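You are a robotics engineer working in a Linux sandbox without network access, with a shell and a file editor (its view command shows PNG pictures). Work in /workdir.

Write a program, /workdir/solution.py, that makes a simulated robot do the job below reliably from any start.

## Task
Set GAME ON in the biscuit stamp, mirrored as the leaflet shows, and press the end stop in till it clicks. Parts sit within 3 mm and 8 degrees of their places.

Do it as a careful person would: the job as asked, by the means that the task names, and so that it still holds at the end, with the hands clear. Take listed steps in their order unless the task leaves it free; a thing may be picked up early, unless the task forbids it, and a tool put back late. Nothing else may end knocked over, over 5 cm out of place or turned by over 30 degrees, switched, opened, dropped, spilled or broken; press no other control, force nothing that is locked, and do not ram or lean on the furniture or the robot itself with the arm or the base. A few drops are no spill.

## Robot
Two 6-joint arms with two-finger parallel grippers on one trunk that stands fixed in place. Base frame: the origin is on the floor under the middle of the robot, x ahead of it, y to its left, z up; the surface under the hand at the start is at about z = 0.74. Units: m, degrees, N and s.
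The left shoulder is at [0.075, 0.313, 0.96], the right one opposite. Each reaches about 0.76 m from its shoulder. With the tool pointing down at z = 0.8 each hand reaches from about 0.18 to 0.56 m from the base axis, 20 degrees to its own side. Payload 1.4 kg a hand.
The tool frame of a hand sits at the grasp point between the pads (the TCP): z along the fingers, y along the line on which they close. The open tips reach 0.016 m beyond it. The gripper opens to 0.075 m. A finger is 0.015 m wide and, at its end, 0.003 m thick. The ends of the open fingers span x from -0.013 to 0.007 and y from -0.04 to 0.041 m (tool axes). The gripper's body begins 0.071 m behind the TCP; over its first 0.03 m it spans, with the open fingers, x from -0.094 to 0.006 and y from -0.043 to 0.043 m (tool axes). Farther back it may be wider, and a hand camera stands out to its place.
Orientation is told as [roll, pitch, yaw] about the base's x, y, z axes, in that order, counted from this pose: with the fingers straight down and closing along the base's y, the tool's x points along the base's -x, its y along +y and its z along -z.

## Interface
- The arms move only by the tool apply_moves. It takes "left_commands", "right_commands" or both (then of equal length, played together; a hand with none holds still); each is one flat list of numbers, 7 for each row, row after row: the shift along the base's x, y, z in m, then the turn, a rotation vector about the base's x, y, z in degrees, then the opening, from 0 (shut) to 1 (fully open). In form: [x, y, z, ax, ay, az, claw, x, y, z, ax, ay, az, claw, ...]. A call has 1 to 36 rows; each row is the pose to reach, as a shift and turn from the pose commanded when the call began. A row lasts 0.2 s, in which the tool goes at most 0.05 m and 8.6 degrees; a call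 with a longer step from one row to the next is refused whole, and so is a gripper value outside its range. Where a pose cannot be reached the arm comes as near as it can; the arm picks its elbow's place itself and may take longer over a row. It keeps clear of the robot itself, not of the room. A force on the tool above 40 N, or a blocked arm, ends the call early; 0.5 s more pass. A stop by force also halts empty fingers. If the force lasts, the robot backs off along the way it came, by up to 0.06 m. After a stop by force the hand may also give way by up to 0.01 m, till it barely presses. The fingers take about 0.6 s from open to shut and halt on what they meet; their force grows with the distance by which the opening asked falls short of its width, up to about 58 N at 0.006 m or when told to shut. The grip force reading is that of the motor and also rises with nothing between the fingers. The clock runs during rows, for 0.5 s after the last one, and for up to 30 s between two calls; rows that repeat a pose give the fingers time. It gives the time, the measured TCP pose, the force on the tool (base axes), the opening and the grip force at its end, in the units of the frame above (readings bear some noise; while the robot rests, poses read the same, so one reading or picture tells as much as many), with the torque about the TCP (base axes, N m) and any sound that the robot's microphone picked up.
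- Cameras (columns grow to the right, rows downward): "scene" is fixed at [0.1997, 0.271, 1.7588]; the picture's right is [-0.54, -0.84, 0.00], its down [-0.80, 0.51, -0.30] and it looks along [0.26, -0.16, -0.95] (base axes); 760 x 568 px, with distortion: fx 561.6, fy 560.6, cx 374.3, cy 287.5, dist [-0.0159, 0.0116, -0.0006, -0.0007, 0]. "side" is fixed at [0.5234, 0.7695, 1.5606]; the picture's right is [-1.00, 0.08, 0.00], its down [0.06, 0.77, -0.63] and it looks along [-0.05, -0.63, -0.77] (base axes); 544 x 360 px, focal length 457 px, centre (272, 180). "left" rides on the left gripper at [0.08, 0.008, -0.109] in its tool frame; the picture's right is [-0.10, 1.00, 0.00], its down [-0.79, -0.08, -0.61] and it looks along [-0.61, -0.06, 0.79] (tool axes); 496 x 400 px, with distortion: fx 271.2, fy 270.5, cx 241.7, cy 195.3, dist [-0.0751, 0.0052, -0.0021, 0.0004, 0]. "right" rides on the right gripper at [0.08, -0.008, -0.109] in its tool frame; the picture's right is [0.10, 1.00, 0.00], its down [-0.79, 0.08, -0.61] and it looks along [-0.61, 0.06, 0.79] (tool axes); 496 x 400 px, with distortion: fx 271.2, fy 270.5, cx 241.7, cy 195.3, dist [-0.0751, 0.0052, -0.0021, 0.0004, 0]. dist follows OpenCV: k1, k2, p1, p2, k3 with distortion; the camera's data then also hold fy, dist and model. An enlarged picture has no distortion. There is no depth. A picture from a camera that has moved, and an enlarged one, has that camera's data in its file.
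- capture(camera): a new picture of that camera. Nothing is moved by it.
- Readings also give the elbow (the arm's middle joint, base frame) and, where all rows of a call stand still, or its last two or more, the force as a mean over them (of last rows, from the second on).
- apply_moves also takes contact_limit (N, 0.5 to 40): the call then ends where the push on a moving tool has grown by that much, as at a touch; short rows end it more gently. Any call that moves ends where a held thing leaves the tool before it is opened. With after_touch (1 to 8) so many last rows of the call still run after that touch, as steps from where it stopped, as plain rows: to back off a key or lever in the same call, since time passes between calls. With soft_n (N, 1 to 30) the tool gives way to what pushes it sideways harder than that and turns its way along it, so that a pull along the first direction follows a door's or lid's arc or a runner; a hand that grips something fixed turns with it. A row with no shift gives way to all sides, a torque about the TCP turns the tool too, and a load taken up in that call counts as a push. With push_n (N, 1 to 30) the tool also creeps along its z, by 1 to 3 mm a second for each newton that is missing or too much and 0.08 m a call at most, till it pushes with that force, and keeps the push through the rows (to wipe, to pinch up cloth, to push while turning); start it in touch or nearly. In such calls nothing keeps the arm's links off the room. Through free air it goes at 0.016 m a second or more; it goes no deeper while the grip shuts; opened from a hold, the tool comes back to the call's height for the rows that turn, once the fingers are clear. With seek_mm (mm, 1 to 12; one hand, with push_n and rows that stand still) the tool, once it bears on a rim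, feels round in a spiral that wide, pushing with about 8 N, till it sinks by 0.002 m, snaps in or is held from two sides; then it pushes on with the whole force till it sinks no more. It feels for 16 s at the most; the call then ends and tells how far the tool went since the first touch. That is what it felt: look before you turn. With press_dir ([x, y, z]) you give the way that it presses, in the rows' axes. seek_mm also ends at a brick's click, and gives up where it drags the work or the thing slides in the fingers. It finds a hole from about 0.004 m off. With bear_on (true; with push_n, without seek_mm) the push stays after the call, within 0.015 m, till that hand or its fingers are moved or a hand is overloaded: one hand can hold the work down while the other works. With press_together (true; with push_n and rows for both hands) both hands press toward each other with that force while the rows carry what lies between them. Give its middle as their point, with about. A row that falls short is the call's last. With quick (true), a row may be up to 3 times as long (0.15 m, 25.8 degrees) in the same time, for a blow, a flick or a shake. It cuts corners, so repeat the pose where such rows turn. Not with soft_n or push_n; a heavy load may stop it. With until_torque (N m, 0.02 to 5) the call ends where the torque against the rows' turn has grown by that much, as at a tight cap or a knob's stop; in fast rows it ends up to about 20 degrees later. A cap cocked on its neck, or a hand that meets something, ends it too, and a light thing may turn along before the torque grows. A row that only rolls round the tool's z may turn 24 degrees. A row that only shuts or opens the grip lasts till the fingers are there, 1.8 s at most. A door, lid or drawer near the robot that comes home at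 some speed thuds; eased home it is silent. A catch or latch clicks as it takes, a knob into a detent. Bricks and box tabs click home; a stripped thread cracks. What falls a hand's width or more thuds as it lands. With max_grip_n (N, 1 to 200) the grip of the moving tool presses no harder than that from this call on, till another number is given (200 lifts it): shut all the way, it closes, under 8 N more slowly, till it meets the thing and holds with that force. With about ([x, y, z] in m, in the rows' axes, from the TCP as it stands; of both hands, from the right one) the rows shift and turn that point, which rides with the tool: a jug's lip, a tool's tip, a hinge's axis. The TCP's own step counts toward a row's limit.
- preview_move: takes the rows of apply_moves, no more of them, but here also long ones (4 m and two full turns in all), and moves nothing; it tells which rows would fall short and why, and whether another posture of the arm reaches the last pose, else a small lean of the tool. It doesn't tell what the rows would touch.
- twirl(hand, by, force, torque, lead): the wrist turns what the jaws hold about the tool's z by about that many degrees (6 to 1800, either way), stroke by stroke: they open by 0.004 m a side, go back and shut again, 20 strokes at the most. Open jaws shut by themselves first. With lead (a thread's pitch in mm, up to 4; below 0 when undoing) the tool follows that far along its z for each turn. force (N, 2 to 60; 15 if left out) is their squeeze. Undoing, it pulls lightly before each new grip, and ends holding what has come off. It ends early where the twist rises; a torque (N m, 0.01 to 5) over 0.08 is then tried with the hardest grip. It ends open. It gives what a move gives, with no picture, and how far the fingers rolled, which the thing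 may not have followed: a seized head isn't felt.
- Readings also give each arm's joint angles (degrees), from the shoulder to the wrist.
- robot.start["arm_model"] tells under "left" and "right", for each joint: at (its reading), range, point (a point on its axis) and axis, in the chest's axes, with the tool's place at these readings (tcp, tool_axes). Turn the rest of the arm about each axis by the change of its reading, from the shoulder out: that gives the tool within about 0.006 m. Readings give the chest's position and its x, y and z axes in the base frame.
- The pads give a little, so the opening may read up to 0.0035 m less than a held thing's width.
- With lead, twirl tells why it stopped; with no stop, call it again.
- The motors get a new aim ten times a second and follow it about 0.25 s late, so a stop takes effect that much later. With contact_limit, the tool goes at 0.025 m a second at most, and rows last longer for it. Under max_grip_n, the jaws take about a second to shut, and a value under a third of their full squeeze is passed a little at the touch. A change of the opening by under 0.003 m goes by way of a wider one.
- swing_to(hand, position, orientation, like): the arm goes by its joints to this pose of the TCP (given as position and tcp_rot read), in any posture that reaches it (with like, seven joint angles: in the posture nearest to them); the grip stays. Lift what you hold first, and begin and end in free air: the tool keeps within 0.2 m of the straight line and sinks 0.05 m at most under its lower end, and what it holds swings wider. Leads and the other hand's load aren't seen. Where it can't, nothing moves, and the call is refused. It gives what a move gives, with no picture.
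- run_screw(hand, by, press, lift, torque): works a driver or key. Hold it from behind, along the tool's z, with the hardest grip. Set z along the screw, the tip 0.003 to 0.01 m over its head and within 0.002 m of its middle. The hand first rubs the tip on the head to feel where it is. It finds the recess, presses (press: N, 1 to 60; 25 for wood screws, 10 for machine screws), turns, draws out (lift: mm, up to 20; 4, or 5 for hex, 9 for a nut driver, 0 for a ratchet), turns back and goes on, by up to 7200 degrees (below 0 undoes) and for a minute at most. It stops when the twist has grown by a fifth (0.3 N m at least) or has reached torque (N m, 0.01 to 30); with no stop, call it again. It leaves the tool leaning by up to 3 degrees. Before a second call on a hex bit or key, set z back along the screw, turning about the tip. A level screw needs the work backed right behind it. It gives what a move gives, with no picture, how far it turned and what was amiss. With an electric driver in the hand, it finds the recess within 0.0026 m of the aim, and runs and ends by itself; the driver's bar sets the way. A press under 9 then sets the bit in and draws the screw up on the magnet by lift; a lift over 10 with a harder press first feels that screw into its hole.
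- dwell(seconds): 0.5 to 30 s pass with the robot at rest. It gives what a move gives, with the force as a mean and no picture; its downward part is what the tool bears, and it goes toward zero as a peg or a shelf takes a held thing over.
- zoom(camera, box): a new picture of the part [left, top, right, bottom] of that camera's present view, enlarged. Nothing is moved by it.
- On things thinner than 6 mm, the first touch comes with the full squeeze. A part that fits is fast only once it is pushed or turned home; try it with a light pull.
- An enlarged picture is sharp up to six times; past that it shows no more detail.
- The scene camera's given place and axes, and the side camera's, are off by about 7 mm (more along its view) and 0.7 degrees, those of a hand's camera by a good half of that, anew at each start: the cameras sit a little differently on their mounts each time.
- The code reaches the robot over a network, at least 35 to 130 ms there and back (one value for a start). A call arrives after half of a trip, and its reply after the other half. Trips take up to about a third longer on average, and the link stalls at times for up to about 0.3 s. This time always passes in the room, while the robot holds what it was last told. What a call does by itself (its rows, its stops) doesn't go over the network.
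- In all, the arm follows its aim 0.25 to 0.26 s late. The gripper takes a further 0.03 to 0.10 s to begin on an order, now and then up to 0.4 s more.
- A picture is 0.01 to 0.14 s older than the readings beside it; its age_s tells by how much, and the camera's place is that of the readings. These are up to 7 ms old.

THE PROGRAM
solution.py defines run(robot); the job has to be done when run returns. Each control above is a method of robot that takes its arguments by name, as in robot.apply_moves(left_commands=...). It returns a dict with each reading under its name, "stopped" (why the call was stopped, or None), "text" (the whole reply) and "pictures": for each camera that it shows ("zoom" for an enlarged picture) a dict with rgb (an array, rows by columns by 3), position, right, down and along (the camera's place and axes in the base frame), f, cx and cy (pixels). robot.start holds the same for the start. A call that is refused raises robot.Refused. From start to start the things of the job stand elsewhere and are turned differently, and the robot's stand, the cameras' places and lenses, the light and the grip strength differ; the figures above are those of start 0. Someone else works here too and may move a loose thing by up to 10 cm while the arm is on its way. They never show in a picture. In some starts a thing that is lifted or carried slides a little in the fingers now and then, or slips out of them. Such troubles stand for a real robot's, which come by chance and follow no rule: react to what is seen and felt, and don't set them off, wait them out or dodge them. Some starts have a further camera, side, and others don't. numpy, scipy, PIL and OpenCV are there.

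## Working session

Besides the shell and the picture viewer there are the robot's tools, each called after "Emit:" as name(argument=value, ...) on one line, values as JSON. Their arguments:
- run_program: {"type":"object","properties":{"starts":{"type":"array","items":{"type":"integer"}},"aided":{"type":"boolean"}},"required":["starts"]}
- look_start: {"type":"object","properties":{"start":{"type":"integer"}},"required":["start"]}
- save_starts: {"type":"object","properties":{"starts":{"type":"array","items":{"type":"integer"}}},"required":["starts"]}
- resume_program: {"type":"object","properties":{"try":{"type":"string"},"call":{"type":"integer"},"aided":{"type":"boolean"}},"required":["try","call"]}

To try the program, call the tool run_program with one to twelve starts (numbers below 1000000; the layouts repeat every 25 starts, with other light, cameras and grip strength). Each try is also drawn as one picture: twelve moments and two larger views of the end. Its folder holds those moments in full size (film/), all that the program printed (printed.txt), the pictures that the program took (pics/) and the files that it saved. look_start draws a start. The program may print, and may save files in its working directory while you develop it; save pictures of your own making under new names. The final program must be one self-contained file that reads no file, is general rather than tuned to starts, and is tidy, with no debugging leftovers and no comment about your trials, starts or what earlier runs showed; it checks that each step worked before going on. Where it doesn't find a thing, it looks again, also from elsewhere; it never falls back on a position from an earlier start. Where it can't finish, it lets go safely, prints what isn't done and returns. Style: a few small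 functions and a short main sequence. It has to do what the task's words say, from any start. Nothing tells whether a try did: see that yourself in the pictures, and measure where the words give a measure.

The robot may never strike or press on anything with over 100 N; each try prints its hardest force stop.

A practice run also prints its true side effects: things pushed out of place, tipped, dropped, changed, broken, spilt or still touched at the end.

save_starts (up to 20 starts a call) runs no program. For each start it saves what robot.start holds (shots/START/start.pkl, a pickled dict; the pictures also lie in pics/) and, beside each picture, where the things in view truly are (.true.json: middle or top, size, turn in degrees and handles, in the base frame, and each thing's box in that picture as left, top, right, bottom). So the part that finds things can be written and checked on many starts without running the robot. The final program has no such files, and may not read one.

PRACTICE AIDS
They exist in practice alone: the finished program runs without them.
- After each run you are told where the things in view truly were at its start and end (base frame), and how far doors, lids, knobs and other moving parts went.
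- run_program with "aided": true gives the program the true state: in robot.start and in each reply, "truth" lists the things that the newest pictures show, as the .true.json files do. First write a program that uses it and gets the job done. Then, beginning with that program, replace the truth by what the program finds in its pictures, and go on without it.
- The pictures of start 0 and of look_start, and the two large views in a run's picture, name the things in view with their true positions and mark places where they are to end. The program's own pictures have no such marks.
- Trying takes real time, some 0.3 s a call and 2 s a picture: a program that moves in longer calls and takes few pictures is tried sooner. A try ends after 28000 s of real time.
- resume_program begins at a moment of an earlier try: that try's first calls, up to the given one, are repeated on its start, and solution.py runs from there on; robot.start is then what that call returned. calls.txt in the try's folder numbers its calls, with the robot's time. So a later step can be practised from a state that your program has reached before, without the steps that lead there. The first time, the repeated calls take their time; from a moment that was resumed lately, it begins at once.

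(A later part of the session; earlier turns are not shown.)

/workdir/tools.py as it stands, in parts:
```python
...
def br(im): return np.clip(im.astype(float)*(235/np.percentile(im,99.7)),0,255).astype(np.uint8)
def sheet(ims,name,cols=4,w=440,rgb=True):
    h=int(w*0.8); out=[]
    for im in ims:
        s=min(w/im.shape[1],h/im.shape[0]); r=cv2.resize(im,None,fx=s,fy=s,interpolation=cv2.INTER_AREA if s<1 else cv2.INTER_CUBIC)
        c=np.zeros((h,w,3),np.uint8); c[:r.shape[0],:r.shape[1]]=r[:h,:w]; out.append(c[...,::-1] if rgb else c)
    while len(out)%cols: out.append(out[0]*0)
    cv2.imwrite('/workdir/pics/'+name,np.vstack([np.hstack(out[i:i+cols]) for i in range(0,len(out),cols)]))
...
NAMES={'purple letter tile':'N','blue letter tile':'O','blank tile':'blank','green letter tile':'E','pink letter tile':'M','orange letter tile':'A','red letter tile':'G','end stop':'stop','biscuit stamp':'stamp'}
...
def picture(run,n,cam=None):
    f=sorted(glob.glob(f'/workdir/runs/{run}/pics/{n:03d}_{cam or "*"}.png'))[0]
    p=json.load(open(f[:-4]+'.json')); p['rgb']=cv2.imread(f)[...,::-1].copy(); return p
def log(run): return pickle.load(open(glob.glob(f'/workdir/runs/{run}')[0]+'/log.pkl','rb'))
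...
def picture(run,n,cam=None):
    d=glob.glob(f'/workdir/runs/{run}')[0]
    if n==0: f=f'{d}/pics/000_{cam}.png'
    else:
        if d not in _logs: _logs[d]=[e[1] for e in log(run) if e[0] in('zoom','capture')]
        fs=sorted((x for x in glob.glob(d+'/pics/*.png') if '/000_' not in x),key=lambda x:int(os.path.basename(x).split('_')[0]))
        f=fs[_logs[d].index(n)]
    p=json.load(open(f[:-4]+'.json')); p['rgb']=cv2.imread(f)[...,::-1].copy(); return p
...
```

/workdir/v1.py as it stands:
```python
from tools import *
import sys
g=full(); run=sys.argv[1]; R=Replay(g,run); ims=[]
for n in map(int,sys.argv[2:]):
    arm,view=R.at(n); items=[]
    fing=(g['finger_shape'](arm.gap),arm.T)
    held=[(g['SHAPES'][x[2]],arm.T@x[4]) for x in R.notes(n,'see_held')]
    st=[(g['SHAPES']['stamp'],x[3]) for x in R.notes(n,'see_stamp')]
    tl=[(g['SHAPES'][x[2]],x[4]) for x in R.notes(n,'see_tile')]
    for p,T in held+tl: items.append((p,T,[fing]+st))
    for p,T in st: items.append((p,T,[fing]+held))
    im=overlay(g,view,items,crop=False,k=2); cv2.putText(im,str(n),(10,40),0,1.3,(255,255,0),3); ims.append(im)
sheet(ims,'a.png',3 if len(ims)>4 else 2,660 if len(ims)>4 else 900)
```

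View /workdir/pics/a.png

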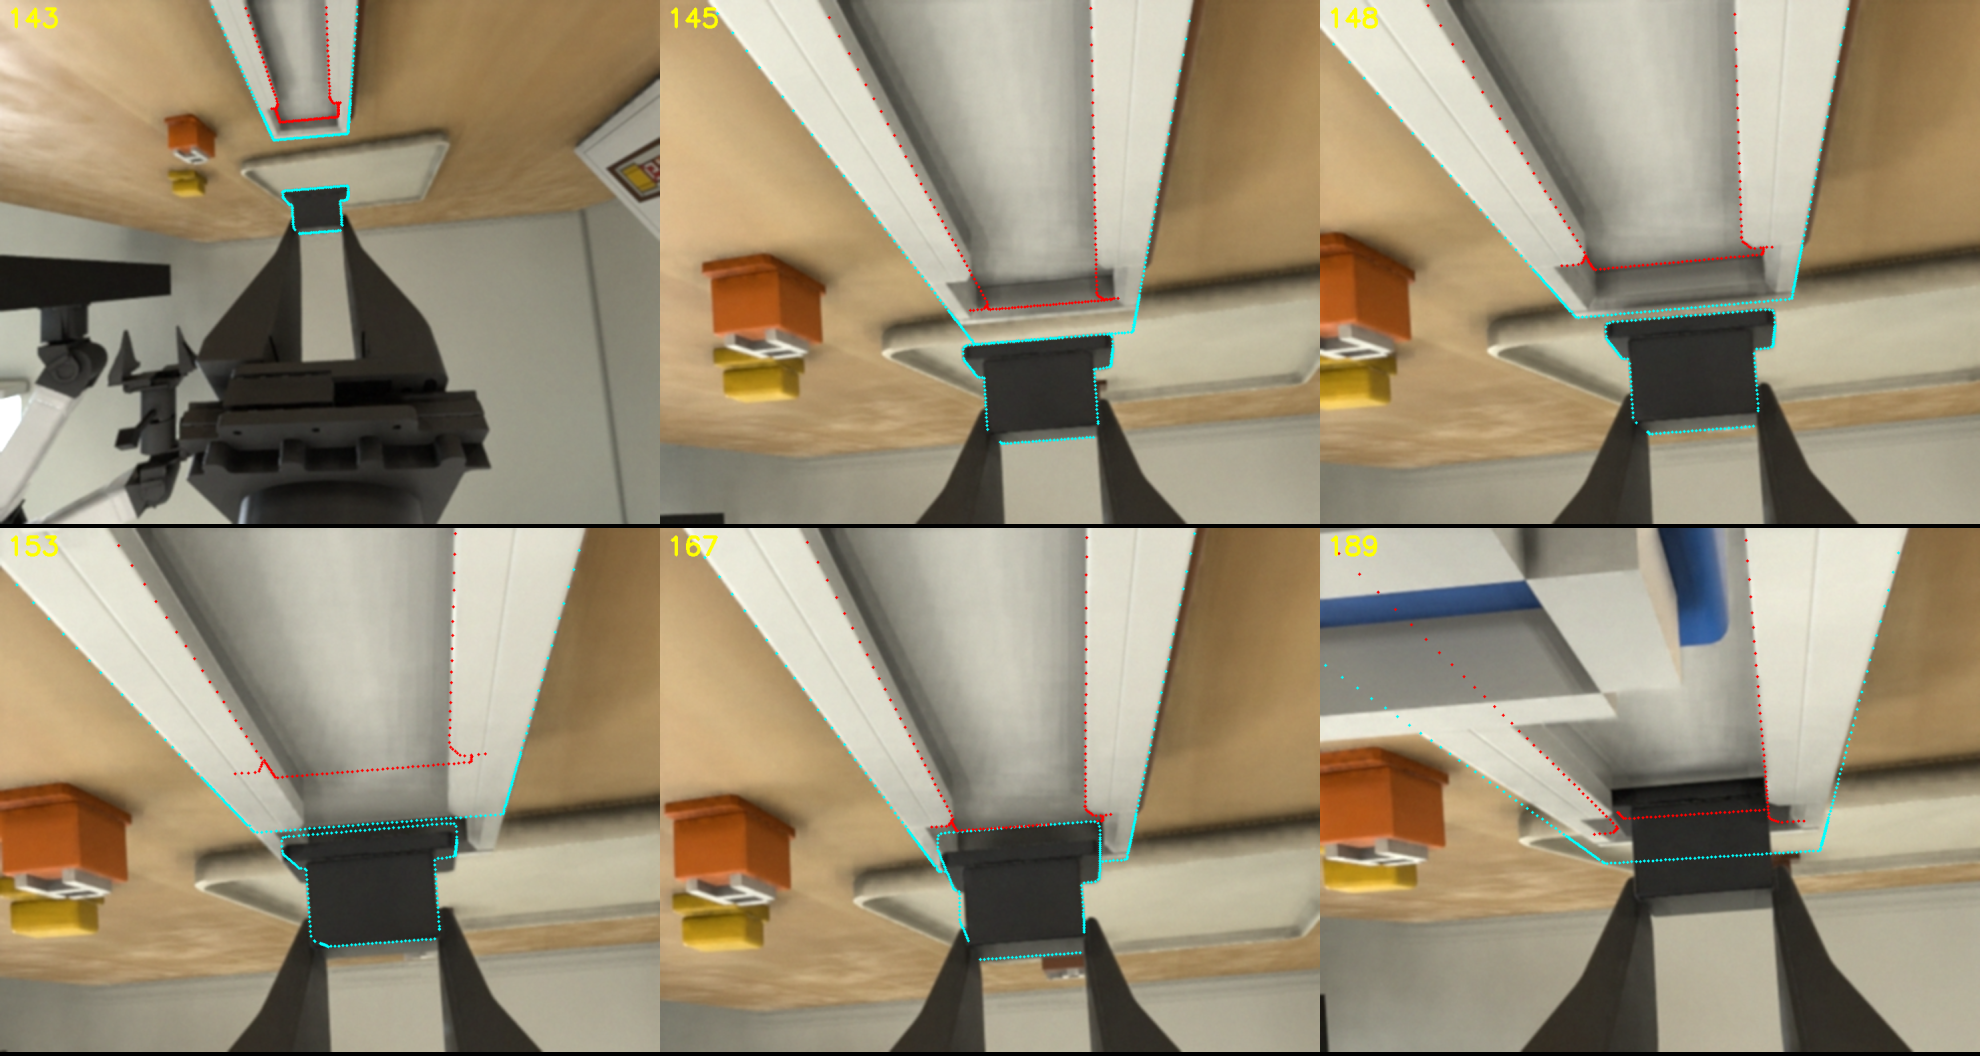

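```bash
cd /workdir && python3 v1.py 010_start25 232 238 240 258 260 302; python3 - <<'EOF'
from tools import *
L=log('010_start25')
for e in L:
    if e[0] in('zoom','capture') and e[1] in (232,238,240,252,258,260,264,269,273,284,302,309):
        t=e[3].get('truth'); 
        print(e[1],[(NAMES.get(x.get('name'),x.get('name')),{k:v for k,v in x.items() if k not in('name','box','size','handles')}) for x in (t if isinstance(t,list) else t.get('things',t)) if isinstance(x,dict) and NAMES.get(x.get('name')) in('blank','stamp')] if t else None)
EOF
```

```text
232 [('stamp', {'centre': [0.551, 0.076, 0.756], 'yaw': -97.0, 'tilt': 0, 'foot_top_z': [0.74, 0.772]}), ('blank', {'centre': [0.541, 0.006, 0.778], 'yaw': 83.0, 'tilt': 1, 'foot_top_z': [0.768, 0.787]})]
238 [('stamp', {'centre': [0.551, 0.076, 0.756], 'yaw': -97.0, 'tilt': 0, 'foot_top_z': [0.74, 0.772]}), ('blank', {'centre': [0.541, 0.007, 0.767], 'yaw': 83.0, 'tilt': 1, 'foot_top_z': [0.758, 0.776]})]
240 [('stamp', {'centre': [0.542, 0.08, 0.759], 'yaw': -100.0, 'tilt': 8, 'foot_top_z': [0.74, 0.779]}), ('blank', {'centre': [0.528, 0.013, 0.771], 'yaw': 83.0, 'tilt': 11, 'foot_top_z': [0.759, 0.783]})]
252 [('stamp', {'centre': [0.513, 0.091, 0.756], 'yaw': -94.0, 'tilt': 0, 'foot_top_z': [0.74, 0.772]}), ('blank', {'centre': [0.506, 0.021, 0.78], 'yaw': 86.0, 'tilt': 1, 'foot_top_z': [0.771, 0.789]})]
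258 [('stamp', {'centre': [0.513, 0.091, 0.756], 'yaw': -94.0, 'tilt': 0, 'foot_top_z': [0.74, 0.772]}), ('blank', {'centre': [0.507, 0.021, 0.772], 'yaw': 87.0, 'tilt': 1, 'foot_top_z': [0.763, 0.781]})]
260 [('stamp', {'centre': [0.508, 0.093, 0.76], 'yaw': -96.0, 'tilt': 2, 'foot_top_z': [0.74, 0.78]}), ('blank', {'centre': [0.501, 0.027, 0.774], 'yaw': 86.0, 'tilt': 0, 'foot_top_z': [0.765, 0.784]})]
264 [('stamp', {'centre': [0.506, 0.093, 0.756], 'yaw': -97.0, 'tilt': 0, 'foot_top_z': [0.74, 0.772]}), ('blank', {'centre': [0.501, 0.024, 0.787], 'yaw': 84.0, 'tilt': 3, 'foot_top_z': [0.778, 0.797]})]
269 [('stamp', {'centre': [0.506, 0.093, 0.756], 'yaw': -97.0, 'tilt': 0, 'foot_top_z': [0.74, 0.772]}), ('blank', {'centre': [0.495, 0.023, 0.776], 'yaw': 81.0, 'tilt': 1, 'foot_top_z': [0.767, 0.786]})]
273 [('stamp', {'centre': [0.506, 0.093, 0.756], 'yaw': -97.0, 'tilt': 0, 'foot_top_z': [0.74, 0.772]}), ('blank', {'centre': [0.499, 0.02, 0.779], 'yaw': 82.0, 'tilt': 6, 'foot_top_z': [0.769, 0.79]})]
284 [('stamp', {'centre': [0.505, 0.093, 0.756], 'yaw': -98.0, 'tilt': 0, 'foot_top_z': [0.74, 0.772]}), ('blank', {'centre': [0.495, 0.024, 0.77], 'yaw': 82.0, 'tilt': 0, 'foot_top_z': [0.76, 0.779]})]
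302 [('stamp', {'centre': [0.493, 0.095, 0.756], 'yaw': -104.0, 'tilt': 0, 'foot_top_z': [0.74, 0.772]}), ('blank', {'centre': [0.475, 0.027, 0.768], 'yaw': 76.0, 'tilt': 2, 'foot_top_z': [0.759, 0.778]})]
309 [('stamp', {'centre': [0.493, 0.095, 0.756], 'yaw': -104.0, 'tilt': 0, 'foot_top_z': [0.74, 0.772]}), ('blank', {'centre': [0.475, 0.028, 0.767], 'yaw': 76.0, 'tilt': 0, 'foot_top_z': [0.758, 0.776]})]
```

View /workdir/pics/a.png

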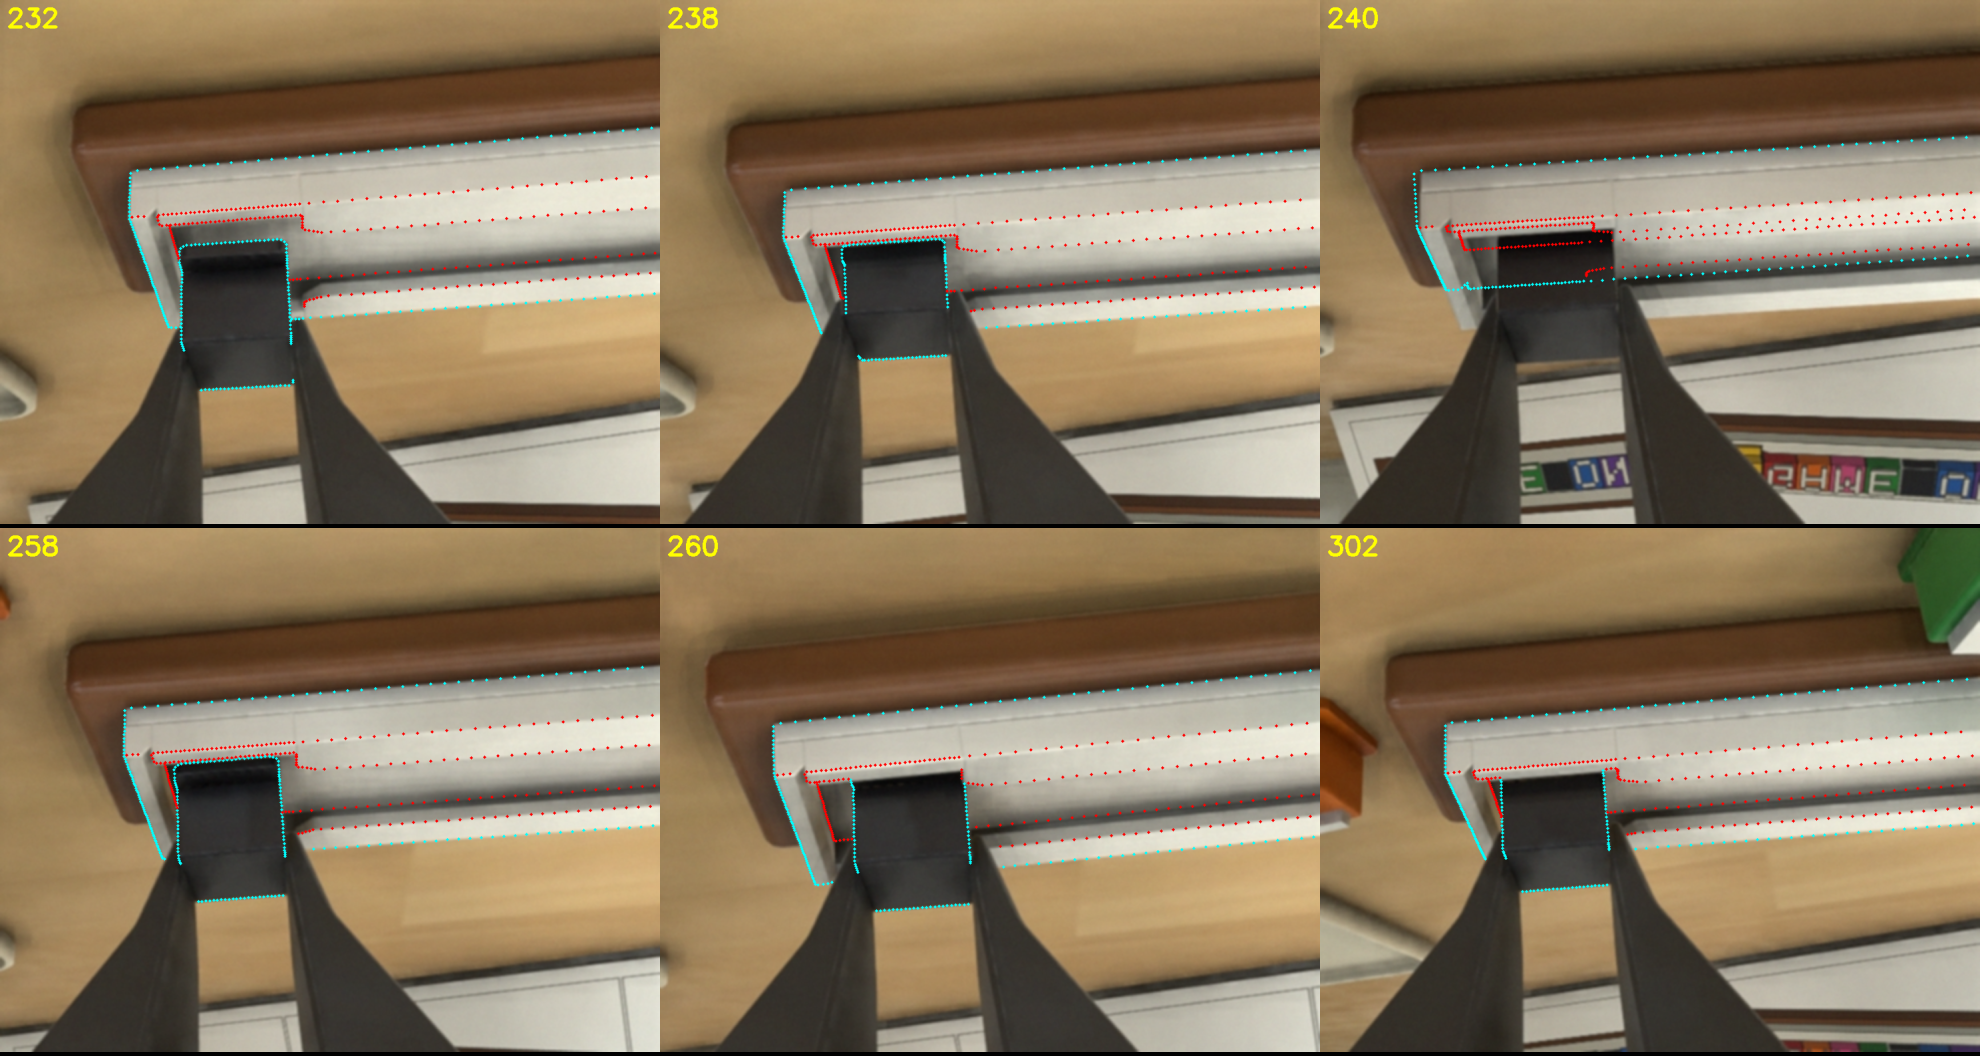

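```bash
cd /workdir && python3 lg.py 010_start30 tile plan SETBACK off "pushed home" slide gap | cut -c1-150 | head -90
```

```text
Traceback (most recent call last):
  File "/workdir/lg.py", line 14, in <module>
    lo,hi=(int(sys.argv[2]),int(sys.argv[3])) if len(sys.argv)>3 else (0,1e9)
           ~~~^^^^^^^^^^^^^
ValueError: invalid literal for int() with base 10: 'tile'
```

```bash
cd /workdir && sed -i 's/if len(sys.argv)>3 else (0,1e9)/if len(sys.argv)>3 and sys.argv[2].isdigit() else (0,1e9)/' lg.py && python3 lg.py 010_start30 tile plan SETBACK off "pushed home" gap | cut -c1-150 | head -90
```

```text
11 tile scene N 0.89 0.87 <592.5 -304.0 741.4|0.3 0.1 142.4>
11 off N [-53.9 230.5 -18.1 -0.1 -0.3 -34.6]
11 plan N 2.40 right <3.7 -0.0 27.3|180.0 25.0 -0.0> 0.00 <406.5 -63.2 757.8|0.5 0.2 177.0> True
20 gap 21.80 22.00
39 tile scene N 0.85 0.95 <407.4 -63.5 757.1|1.1 0.2 176.6>
39 off N [143.4 0.2 0.2 0.5 0.1 -0.4]
59 pushed home [-0.4 -0.6 0.6] [-7.0 -3.2 0.6]
65 tile scene N 0.62 0.95 <551.0 -70.2 757.0|0.4 0.3 -2.9>
65 off N [-0.3 -0.6 -0.2 0.8 -1.5 -179.9]
68 tile scene O 0.77 0.90 <328.5 229.5 738.9|0.3 -0.2 176.1>
68 off O [217.6 -288.4 -15.0 -0.2 -0.4 -0.9]
68 plan O 0.89 left <2.1 -0.0 27.0|180.0 15.0 -0.0> 0.00 <406.6 -63.3 757.8|0.5 0.2 177.0> True
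77 gap 21.40 22.00
98 tile scene O 0.86 0.95 <408.2 -64.1 757.1|1.2 0.1 177.2>
98 off O [122.6 0.2 0.3 0.7 -0.0 -0.0]
115 pushed home [-0.4 -0.3 -0.9] [-6.6 -3.8 0.9]
121 tile scene O 0.66 0.89 <531.1 -70.0 757.1|0.6 0.2 177.0>
121 off O [-0.4 0.0 -0.1 0.1 0.0 -0.2]
124 tile scene blank 0.63 0.20 <570.4 228.0 740.0|0.0 -0.0 -4.2>
125 tile scene blank 0.24 0.33 <749.5 66.9 740.1|-0.0 -0.2 78.9>
126 tile scene blank 0.29 0.62 <521.6 -342.1 740.4|-0.0 0.1 90.2>
127 tile scene blank 0.35 0.00 <379.4 -64.2 740.0|0.0 -0.0 0.0>
130 tile side blank 0.84 1.00 <573.0 232.0 739.4|-0.0 0.1 85.4>
130 off blank [-44.6 -299.5 -14.7 -0.5 -0.1 -91.3]
130 plan blank 4.60 left <0.0 1.3 26.3|180.0 15.0 90.0> 0.00 <407.3 -58.3 758.2|-0.5 0.2 -3.3> True
142 gap 19.60 20.00
156 SETBACK blank it has moved in the fingers
160 off blank [516.5 -48.1 -754.8 0.3 -0.8 -177.0]
160 plan blank 2.50 left <0.1 0.5 26.6|179.9 11.1 89.6> 0.00 <350.0 0.0 740.0|0.0 -0.0 0.0> False
171 tile scene blank 0.72 0.52 <349.8 -8.3 740.1|-0.0 -0.0 -2.5>
171 off blank [163.9 -52.0 -16.0 0.3 -0.7 -179.5]
171 plan blank 0.36 right <-0.7 0.0 26.3|180.0 5.0 180.0> 0.00 <406.5 -63.2 757.7|-0.5 -0.2 -3.0> True
179 gap 21.60 22.00
201 tile scene blank 0.28 0.66 <521.5 -341.8 741.0|-0.1 0.2 90.3>
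202 tile scene blank 0.25 0.32 <749.4 66.8 740.1|-0.0 -0.1 79.2>
203 tile scene blank 0.69 0.61 <403.4 -64.1 757.0|0.5 0.1 -2.7>
203 off blank [107.4 0.8 0.1 0.3 -1.5 -179.8]
223 pushed home [-0.1 0.1 1.1] [-6.5 -3.0 0.7]
229 tile scene blank 0.67 0.71 <514.2 -70.2 757.0|0.4 0.2 -4.7>
229 off blank [-3.5 1.2 -0.1 -0.6 1.3 178.3]
232 tile scene E 0.85 0.88 <656.1 4.8 739.3|0.2 -0.1 -154.4>
232 off E [-161.4 -81.1 -17.7 -0.2 -0.2 28.6]
232 plan E 17.87 left <4.8 -8.3 25.4|180.0 50.0 -60.0> 0.52 <350.0 0.0 740.0|0.0 -0.0 140.0> False
248 gap 27.50 20.00
259 tile scene E 0.87 0.92 <352.1 -14.0 740.1|0.5 -0.0 140.1>
259 off E [141.2 -46.7 -16.1 0.1 -0.5 -37.0]
259 plan E 0.36 right <0.0 0.0 25.4|180.0 5.0 -0.0> 0.00 <406.5 -63.5 757.7|0.4 0.2 177.1> True
267 gap 21.50 22.00
286 tile scene E 0.84 0.98 <406.5 -63.9 757.0|0.4 0.1 176.4>
286 off E [84.2 0.4 0.3 -0.0 -0.0 -0.6]
302 pushed home [-1.2 -0.1 0.2] [-4.3 -2.0 1.2]
308 tile scene E 0.64 0.98 <490.8 -67.5 757.1|0.4 0.2 177.0>
308 off E [-0.1 -0.3 0.1 0.1 0.0 -0.1]
311 tile scene M 0.84 0.90 <595.4 32.8 741.3|0.4 -0.1 -175.2>
311 off M [-119.4 -106.0 -15.4 0.1 -0.2 7.7]
311 plan M 4.56 left <7.3 -0.0 26.3|180.0 40.0 -0.0> 0.00 <406.5 -63.5 757.7|0.4 0.2 177.1> True
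327 gap 21.60 22.00
361 tile scene M 0.84 0.97 <405.6 -62.8 757.1|0.6 0.3 177.6>
361 off M [65.2 0.2 0.4 0.2 0.0 0.7]
374 pushed home [0.2 0.3 1.1] [-4.9 -2.9 1.0]
380 tile scene M 0.62 0.85 <470.3 -66.3 757.1|0.4 0.3 177.3>
380 off M [0.5 0.1 0.2 0.1 0.1 0.5]
383 tile scene A 0.79 0.81 <534.5 -276.2 741.7|0.0 0.2 51.1>
383 off A [-95.2 206.0 -16.6 0.3 -0.3 -125.7]
383 plan A 0.82 right <0.0 0.8 26.0|180.0 10.0 90.0> 0.00 <406.6 -62.7 757.7|0.3 0.2 176.8> True
394 gap 19.60 20.00
397 SETBACK A it has moved in the fingers
401 off A [457.0 -43.5 -754.7 0.4 -0.4 -176.8]
401 plan A 0.82 right <0.0 0.8 26.0|180.0 10.0 90.0> 0.00 <406.6 -62.7 757.7|0.3 0.2 176.8> True
404 SETBACK A it has moved in the fingers
408 off A [456.8 -43.5 -754.8 0.4 -0.4 -176.8]
408 plan A 2.47 right <0.0 0.8 26.0|180.0 10.0 90.0> 0.00 <350.0 0.0 740.0|0.0 -0.0 140.0> False
419 tile scene A 0.77 0.86 <349.3 -4.8 740.3|0.4 -0.0 139.1>
419 off A [104.8 -54.7 -16.0 0.2 -0.5 -37.8]
419 plan A 0.36 right <-0.6 0.0 25.3|180.0 5.0 -0.0> 0.00 <406.6 -62.7 757.7|0.3 0.2 176.8> True
429 gap 21.50 22.00
450 tile scene A 0.71 0.77 <407.3 -63.2 757.0|0.3 0.1 177.2>
450 off A [43.6 0.3 0.3 0.1 -0.1 0.3]
470 pushed home [-1.6 -0.1 0.3] [0.3 0.5 -2.1]
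476 tile scene A 0.70 0.75 <406.2 -62.4 757.0|0.2 0.1 178.2>
476 off A [45.2 -0.4 0.3 -0.1 -0.1 1.3]
494 pushed home [-0.3 2.8 0.4] [-7.1 -2.6 1.3]
502 tile side A 0.40 0.50 <411.7 -63.9 757.0|0.4 -0.1 178.1>
502 off A [47.4 1.5 -0.2 -0.1 0.0 0.8]
518 pushed home [-1.0 0.1 0.5] [-4.9 -2.6 0.7]
524 tile scene A 0.37 0.04 <446.5 -79.8 757.0|0.3 0.0 -121.1>
527 tile side A 0.28 0.19 <441.0 -81.6 757.0|0.5 -0.1 -169.9>
527 SETBACK A it or the stamp was not found
530 tile scene A 0.37 0.05 <445.3 -81.9 757.0|0.3 0.0 -136.2>
533 tile side A 0.28 0.19 <441.0 -81.6 757.0|0.5 -0.1 -169.9>
```

```bash
cd /workdir && python3 lg.py 010_start30 450 520 moves slide see_stamp pushed "pushed home" survey | cut -c1-150 | head -70; python3 - <<'EOF'
from tools import *
L=log('010_start30')
print([e[1] for e in L if e[0]=='zoom' and 395<e[1]<530])
EOF
```

```text
450 survey A <476.8 -66.8 740.0|0.3 0.2 176.9> <407.3 -63.2 757.0|0.3 0.1 177.2> [11]
450 slide A 0.86 right R(tilt 5) 0.07 4.14
   451 r t=1165 rows=36 cmd=[119.4 163.4 -60.1] p=[319.8 -160.6 867.0] F=[-3.7 -2.2 -0.2] gap=0.0  
   452 r t=1171 rows=25 cmd=[66.4 112.1 -41.2] p=[390.7 -51.3 829.2] F=[-3.9 -3.3 0.0] gap=0.0  
453 see_stamp 0.62 <504.5 -56.1 743.4|1.9 0.7 177.7>
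   454 r t=1176 rows=4 cmd=[24.0 -0.7 -25.4] p=[412.6 -48.6 804.9] F=[-3.1 -3.6 0.7] gap=0.0  
455 see_stamp 0.68 <502.4 -58.2 743.5|2.4 0.9 177.3>
   456 r t=1180 rows=3 cmd=[-3.0 -2.3 -5.7] p=[412.2 -49.2 799.8] F=[-4.0 -1.5 1.1] gap=0.0  
   457 r t=1182 rows=3 cmd=[-6.7 -5.5 -0.4] p=[408.8 -51.3 799.5] F=[-2.2 -1.5 1.4] gap=0.0  
   458 r t=1183 rows=3 cmd=[5.1 4.5 0.2] p=[409.9 -50.1 799.6] F=[-2.3 -1.3 0.3] gap=0.0  
   459 r t=1184 rows=3 cmd=[0.2 0.2 -6.8] p=[411.8 -48.7 797.4] F=[-2.4 -1.5 2.8] gap=0.0  
   460 r t=1185 rows=3 cmd=[-1.5 -1.3 -4.6] p=[411.7 -48.7 797.2] F=[-1.7 -0.9 3.7] gap=0.0  
   461 r t=1186 rows=3 cmd=[1.1 1.0 -2.8] p=[411.7 -48.5 797.0] F=[-4.5 -2.0 5.1] gap=0.0  
   462 r t=1188 rows=3 cmd=[1.8 1.6 -0.4] p=[412.2 -48.5 796.9] F=[-4.6 -3.4 6.9] gap=0.0  
   463 r t=1189 rows=3 cmd=[-2.6 -2.3 -0.7] p=[412.4 -48.6 796.7] F=[-4.5 -3.5 7.0] gap=0.0  
   464 r t=1190 rows=3 cmd=[-1.2 -1.1 -0.5] p=[412.5 -48.5 796.8] F=[-4.9 -3.2 5.9] gap=0.0  
   465 r t=1192 rows=7 cmd=[30.2 0.5 3.7] p=[436.7 -48.4 797.0] F=[-6.2 -2.2 5.9] gap=0.0  
465 pushed [2.8 3.0 10.8 0.5 -1.1 -0.1] [-6.2 -2.2 5.9]
466 see_stamp 0.61 <501.8 -59.0 743.2|2.8 1.1 177.2>
   467 r t=1196 rows=6 cmd=[7.9 -8.4 -10.8] p=[444.7 -58.8 776.6] F=[-5.1 -3.6 1.2] gap=0.0  
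467 pushed [-7.4 -6.0 -9.4 -0.9 1.8 0.3] [-5.1 -3.6 1.2]
468 see_stamp 0.67 <491.6 -58.2 743.7|3.2 0.8 177.4>
   469 r t=1201 rows=6 cmd=[7.5 13.7 27.1] p=[446.9 -53.8 781.1] F=[0.5 -1.4 -1.9] gap=0.0  
   470 r t=1203 rows=3 cmd=[2.6 1.9 6.2] p=[449.6 -52.0 787.2] F=[0.3 0.5 -2.1] gap=0.0  
470 pushed home [-1.6 -0.1 0.3] [0.3 0.5 -2.1]
   471 r t=1205 rows=9 cmd=[-13.4 -4.9 53.6] p=[441.8 -51.4 840.0] F=[-0.1 -1.3 -3.1] gap=0.0  
   472 r t=1213 rows=36 cmd=[-145.3 -168.2 39.4] p=[305.9 -215.0 895.2] F=[3.8 1.0 0.6] gap=0.0  
   473 r t=1218 rows=23 cmd=[-91.1 -105.4 29.5] p=[213.7 -323.4 929.4] F=[2.0 0.8 1.6] gap=0.0  
476 survey A <477.3 -66.8 740.0|0.3 0.2 176.9> <406.2 -62.4 757.0|0.2 0.1 178.2> [11]
476 slide A 0.86 right R(tilt 5) 0.07 4.14
   477 r t=1238 rows=36 cmd=[128.6 165.7 -61.3] p=[331.0 -159.5 866.3] F=[-3.1 -2.6 -0.2] gap=0.0  
   478 r t=1243 rows=25 cmd=[75.5 111.7 -40.7] p=[409.8 -51.6 829.0] F=[-2.7 -4.1 0.7] gap=0.0  
479 see_stamp 0.67 <511.3 -56.6 743.4|2.0 0.7 177.7>
   480 r t=1249 rows=4 cmd=[7.9 -4.5 -27.4] p=[418.0 -49.6 804.4] F=[-1.9 -2.1 -0.2] gap=0.0  
481 see_stamp 0.70 <513.4 -58.7 743.4|2.5 0.7 177.4>
   482 r t=1253 rows=3 cmd=[1.8 -1.2 -4.4] p=[418.4 -52.1 798.7] F=[-4.0 -2.5 -0.1] gap=0.0  
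   483 r t=1254 rows=3 cmd=[0.9 0.9 0.1] p=[420.4 -50.0 798.8] F=[-4.4 -2.2 1.0] gap=0.0  
   484 r t=1255 rows=3 cmd=[-0.7 -0.6 -5.8] p=[421.4 -49.4 796.9] F=[-4.5 -3.8 2.7] gap=0.0  
   485 r t=1256 rows=3 cmd=[-1.4 -1.1 -4.0] p=[421.5 -49.5 796.8] F=[-4.7 -2.1 4.3] gap=0.0  
   486 r t=1258 rows=3 cmd=[-1.8 -1.6 -10.7] p=[430.5 -49.0 795.7] F=[-2.3 -3.0 5.7] gap=0.0  
   487 r t=1259 rows=3 cmd=[-4.0 -1.7 4.3] p=[426.6 -50.6 780.9] F=[-0.4 0.4 0.7] gap=0.0  
   488 r t=1260 rows=3 cmd=[1.0 7.3 7.6] p=[422.0 -49.5 786.0] F=[-2.6 -3.6 -0.1] gap=0.0  
   489 r t=1261 rows=3 cmd=[-1.5 -1.3 -0.0] p=[421.6 -49.6 786.1] F=[-1.9 -3.4 1.0] gap=0.0  
   490 r t=1263 rows=7 cmd=[26.9 -5.8 -5.8] p=[441.3 -52.4 784.4] F=[-4.6 -3.3 1.0] gap=0.0  
490 pushed [-3.1 -0.5 -2.0 -0.0 0.7 -0.2] [-4.6 -3.3 1.0]
491 see_stamp 0.66 <511.5 -59.7 743.3|2.9 0.7 178.1>
   492 r t=1268 rows=7 cmd=[22.0 -4.2 2.8] p=[457.8 -54.6 786.6] F=[-6.6 -2.5 1.1] gap=0.0  
492 pushed [-4.2 -0.5 0.1 -0.2 0.4 0.2] [-6.6 -2.5 1.1]
493 see_stamp 0.70 <511.1 -60.6 743.2|3.1 0.9 178.1>
   494 r t=1273 rows=5 cmd=[9.5 -1.8 -0.6] p=[467.6 -57.7 786.8] F=[-7.1 -2.6 1.3] gap=0.0  
494 pushed home [-0.3 2.8 0.4] [-7.1 -2.6 1.3]
   495 r t=1276 rows=10 cmd=[-7.8 8.7 73.4] p=[463.0 -54.2 837.5] F=[-0.7 -0.3 -0.5] gap=0.0  
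   496 r t=1283 rows=36 cmd=[-151.3 -160.6 38.2] p=[318.8 -211.0 889.8] F=[2.7 1.4 -0.1] gap=0.0  
   497 r t=1289 rows=25 cmd=[-104.3 -110.0 33.2] p=[216.5 -322.4 928.6] F=[2.1 0.2 0.9] gap=0.0  
502 survey A <485.1 -66.0 740.0|0.5 -0.2 177.3> <411.7 -63.9 757.0|0.4 -0.1 178.1> [10]
502 slide A 0.87 right R(tilt 5) 0.07 4.47
   503 r t=1316 rows=36 cmd=[130.9 165.9 -59.4] p=[334.6 -158.8 868.3] F=[-3.4 -2.4 -0.4] gap=0.0  
   504 r t=1321 rows=25 cmd=[76.6 111.9 -40.2] p=[415.7 -50.3 829.7] F=[-4.4 -3.9 0.0] gap=0.0  
505 see_stamp 0.68 <516.2 -60.1 743.1|1.9 0.6 178.6>
   506 r t=1327 rows=4 cmd=[0.1 -16.3 -33.3] p=[420.6 -57.2 802.8] F=[0.4 0.5 1.1] gap=0.0  
507 see_stamp 0.71 <517.7 -63.0 743.1|2.6 0.6 178.3>
   508 r t=1331 rows=3 cmd=[1.0 0.8 -9.9] p=[422.0 -55.9 797.2] F=[-1.9 -0.8 4.2] gap=0.0  
   509 r t=1332 rows=3 cmd=[-0.3 -0.3 -4.3] p=[422.4 -55.8 797.0] F=[-0.9 -1.0 4.9] gap=0.0  
   510 r t=1334 rows=3 cmd=[-0.8 -0.7 -4.0] p=[423.1 -56.0 796.8] F=[-3.2 -0.8 7.5] gap=0.0  
   511 r t=1335 rows=3 cmd=[-0.4 0.5 0.2] p=[423.1 -55.9 796.8] F=[-2.9 -1.0 6.4] gap=0.0  
   512 r t=1336 rows=3 cmd=[2.1 2.5 -0.1] p=[424.2 -55.3 796.8] F=[-1.9 -1.2 7.5] gap=0.0  
   513 r t=1337 rows=3 cmd=[-2.0 -2.7 0.2] p=[425.6 -55.1 797.3] F=[-0.9 -0.4 6.4] gap=0.0  
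   514 r t=1339 rows=7 cmd=[31.5 1.4 5.9] p=[448.8 -57.4 785.9] F=[-3.7 -3.0 0.8] gap=0.0  
514 pushed [1.4 -0.4 -0.2 0.0 -0.3 -0.5] [-3.7 -3.0 0.8]
515 see_stamp 0.67 <522.3 -62.7 743.3|2.9 0.7 178.2>
[397, 401, 404, 408, 418, 419, 422, 424, 432, 434, 437, 443, 449, 450, 453, 455, 466, 468, 475, 476, 479, 481, 491, 493, 499, 501, 502, 505, 507, 515, 517, 523, 524, 526, 527, 529]
```

```bash
cd /workdir && python3 v1.py 010_start30 397 404 453 455
```

```text
(no output)
```

View /workdir/pics/a.png

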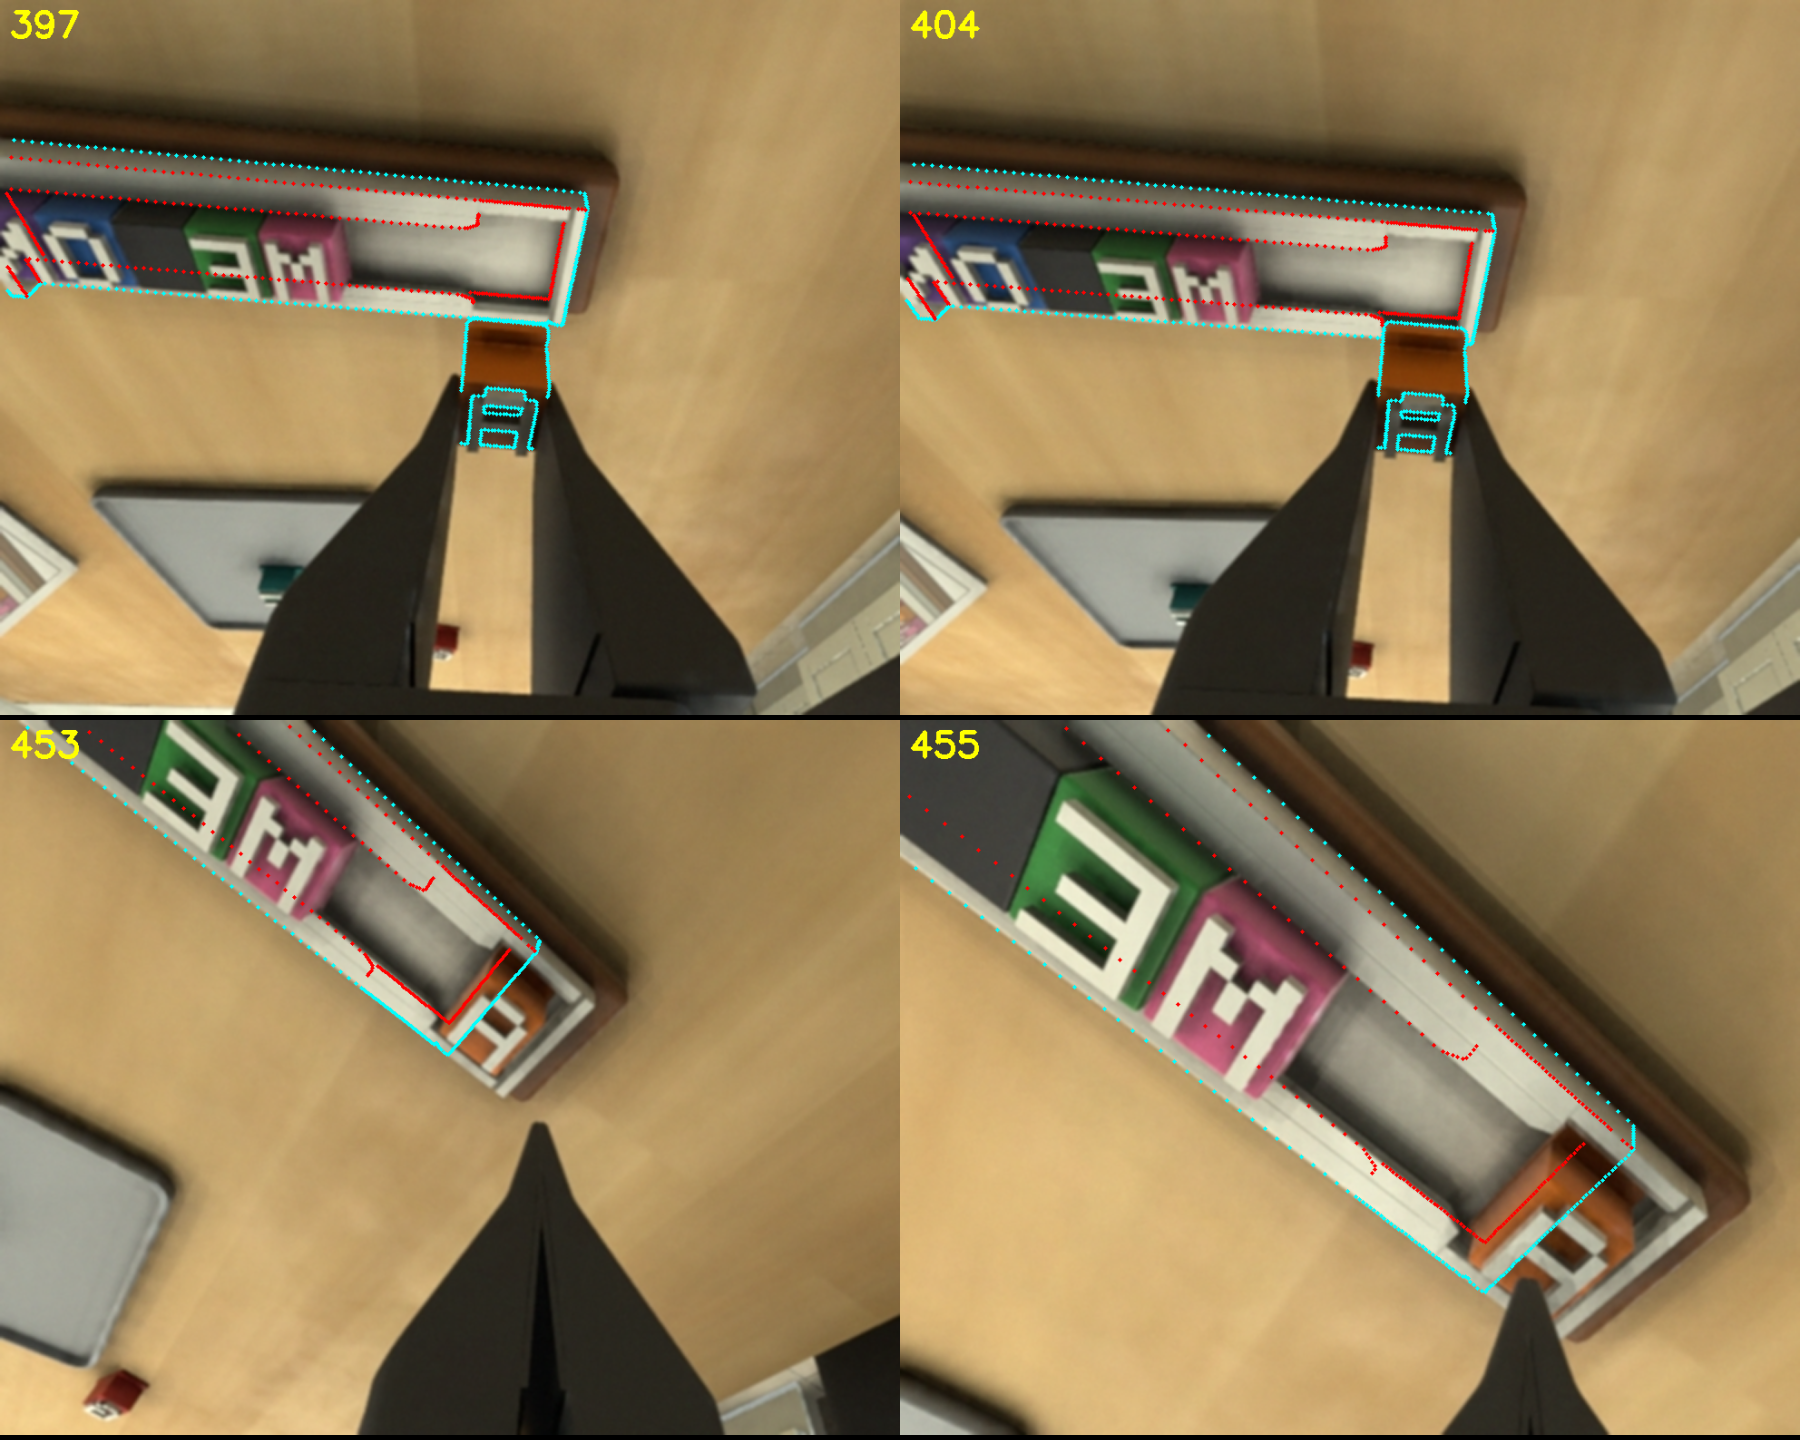

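```bash
cd /workdir && python3 lg.py 010_start26 tile plan SETBACK off "pushed home" gap miss see_held| cut -c1-130 | awk '$1>140' | head -48; echo; python3 lg.py 010_start32 tile plan SETBACK off "pushed home" gap see_tile | cut -c1-130 | awk '$1>120' | head -24
```

```text
144 tile scene O 0.84 0.84 <276.4 79.5 757.0|-0.8 -0.3 -179.1>
144 off O [123.4 -0.1 -0.5 -0.4 0.1 0.2]
162 pushed home [-0.3 -0.5 -0.2] [-4.2 1.7 1.0]
168 tile scene O 0.60 0.98 <399.4 81.7 756.8|-0.4 -0.6 -178.6>
168 off O [0.5 -0.8 0.3 0.1 -0.1 0.7]
171 tile scene blank 0.68 0.73 <610.8 278.7 740.3|0.2 0.0 132.3>
171 off blank [-233.5 -195.0 -16.0 0.4 0.7 -48.5]
171 plan blank 4.59 left <0.0 4.7 24.8|180.0 30.0 90.0> 0.00 <275.6 79.3 758.6|0.5 0.5 0.7> True
183 gap 19.60 20.00
187 see_held blank 0.76 <7.1 -0.3 23.2|-150.6 0.0 89.8>
187 miss [-1.3 2.2 47.2 -2.3 -0.9 -0.6]
187 SETBACK blank it did not go into the bay
191 off blank [374.1 82.3 -759.4 0.8 -0.8 179.3]
191 plan blank 3.29 left <0.2 5.3 23.7|179.9 29.4 89.8> 0.00 <350.0 0.0 740.0|0.0 -0.0 0.0> False
202 tile scene blank 0.72 0.74 <350.9 -0.8 740.1|-0.2 0.2 -1.3>
202 off blank [29.9 81.3 -16.2 0.5 -1.0 178.0]
202 plan blank 0.30 left <-0.8 0.0 24.5|180.0 -0.0 180.0> 0.00 <275.6 79.3 758.6|0.5 0.5 0.7> True
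214 gap 21.30 22.00
217 see_held blank 0.76 <-0.9 -0.2 24.0|179.9 -0.1 179.8>
217 miss [1.0 5.9 52.2 -0.9 -1.4 -1.8]
219 see_held blank 0.81 <-0.6 -0.3 23.4|179.8 0.3 179.7>
219 miss [1.4 0.6 19.7 0.0 0.5 -0.2]
224 see_held blank 0.58 <-0.6 0.8 23.4|179.6 0.7 179.7>
224 miss [0.7 -2.2 8.3 -0.2 0.5 0.7]
227 see_held blank 0.58 <-0.6 1.0 23.3|179.6 0.8 179.8>
227 miss [-0.5 0.3 10.3 0.8 0.8 -0.3]
233 see_held blank 0.67 <-0.5 2.6 23.0|179.5 1.4 179.9>
233 miss [-0.7 0.1 5.9 1.2 0.8 -0.3]
233 SETBACK blank it did not go into the bay
236 off blank [374.3 82.3 -759.3 0.8 -0.8 179.3]
236 plan blank 2.33 left <0.1 -2.8 23.0|179.5 -1.4 179.9> 0.00 <350.0 0.0 740.0|0.0 -0.0 20.0> False
247 tile scene blank 0.77 0.83 <351.1 -4.4 739.8|-0.2 0.3 18.6>
247 off blank [29.8 84.8 -16.4 -0.2 1.2 -162.2]
247 plan blank 0.30 left <0.4 0.0 24.5|180.0 -0.0 180.0> 0.00 <275.6 79.2 758.6|0.5 0.5 0.7> True
260 gap 21.60 22.00
263 see_held blank 0.75 <0.4 -0.4 24.7|179.8 1.1 179.6>
263 miss [-1.3 3.1 49.3 -0.8 -0.1 -1.3]
265 see_held blank 0.86 <0.7 -0.3 24.1|179.6 1.7 179.5>
265 miss [-0.1 -1.5 20.6 -0.4 0.8 -0.1]
268 see_held blank 0.66 <1.0 -1.6 23.3|179.6 3.2 179.3>
268 miss [-0.4 1.4 10.0 -0.3 2.2 0.4]
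271 see_held blank 0.66 <1.0 -2.1 23.1|179.6 3.8 179.3>
271 miss [-1.0 1.2 10.5 1.0 1.9 -0.1]
276 see_held blank 0.57 <0.8 -0.8 23.5|179.5 3.5 179.5>
276 miss [-0.7 0.0 0.5 1.3 0.9 -0.4]
282 tile scene blank 0.59 0.21 <274.3 75.5 757.0|-0.4 -0.5 97.4>
283 tile scene blank 0.35 0.62 <363.8 59.0 740.0|-0.0 -0.0 90.4>
283 off blank [16.0 21.9 -16.7 -0.0 0.7 -90.1]

128 pushed home [-0.6 -1.2 0.3] [-6.9 -3.4 1.4]
134 tile scene O 0.64 0.96 <628.5 0.3 757.1|0.5 0.3 7.0>
134 off O [-0.1 0.0 -0.4 1.3 -1.6 -179.9]
137 tile scene blank 0.36 0.22 <236.6 -355.5 740.1|0.0 -0.0 79.4>
138 tile scene blank 0.79 0.80 <643.2 151.3 738.7|-0.4 -0.0 65.5>
138 off blank [-52.9 -148.2 -17.6 -0.1 -0.6 -121.4]
138 plan blank 4.63 left <0.0 5.3 27.4|180.0 35.0 90.0> 0.00 <505.0 -14.8 757.4|-0.6 -0.5 7.0> True
141 see_tile blank 0.95 <628.9 144.4 742.1|-1.2 -0.8 66.0> <42.0 -2.1 69.6|-145.7 0.8 89.7>
143 see_tile blank 0.91 <627.1 144.9 743.0|-1.5 -0.9 66.2> <20.5 -0.7 38.2|-145.8 0.3 90.0>
147 gap 19.30 20.00
206 tile scene blank 0.36 0.21 <234.8 -355.1 740.0|0.0 -0.0 79.0>
207 tile scene blank 0.59 0.37 <251.4 318.8 740.0|-0.0 -0.0 103.8>
208 tile scene blank 0.38 0.29 <244.3 394.2 739.9|-0.0 -0.0 21.5>
209 tile scene blank 0.26 0.24 <294.2 546.1 740.0|-0.0 -0.0 115.1>
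212 tile side blank 0.82 0.60 <482.5 17.0 757.0|-0.1 -0.2 94.6>
212 off blank [104.3 1.4 -0.3 -0.3 0.2 -88.8]
212 plan blank 1.70 left <2.8 -0.0 27.1|180.0 20.0 -0.0> 0.00 <482.5 18.4 758.3|-0.1 -0.2 -176.6> True
215 see_tile blank 0.47 <484.4 -4.6 769.2|-1.7 -0.5 93.0> <9.6 17.8 76.1|178.9 20.3 1.8>
215 SETBACK blank it is not where it was seen
220 tile scene blank 0.36 0.21 <234.7 -355.2 740.0|0.0 -0.0 79.0>
221 tile scene blank 0.30 0.25 <254.5 532.1 740.0|0.0 0.0 116.3>
222 tile scene blank 0.57 0.38 <252.4 322.8 740.0|-0.0 -0.0 104.0>
223 tile scene blank 0.63 0.68 <501.6 -6.7 757.0|0.6 0.5 -86.6>
223 off blank [105.3 4.2 0.6 -0.8 0.9 90.4]
```

```bash
cd /workdir && python3 - <<'EOF'
from tools import *
ims=[]
for run,n in [('010_start30',124),('010_start30',203),('010_start30',229),('010_start26',171),('010_start26',282),('010_start32',138),('010_start32',223),('010_start32',212),('010_start25',309),('010_start25',131),('010_start26',233),('010_start26',224)]:
    p=picture(run,n); ims.append(br(p['rgb']))
sheet(ims,'a.png',4,460)
EOF
```

```text
(no output)
```

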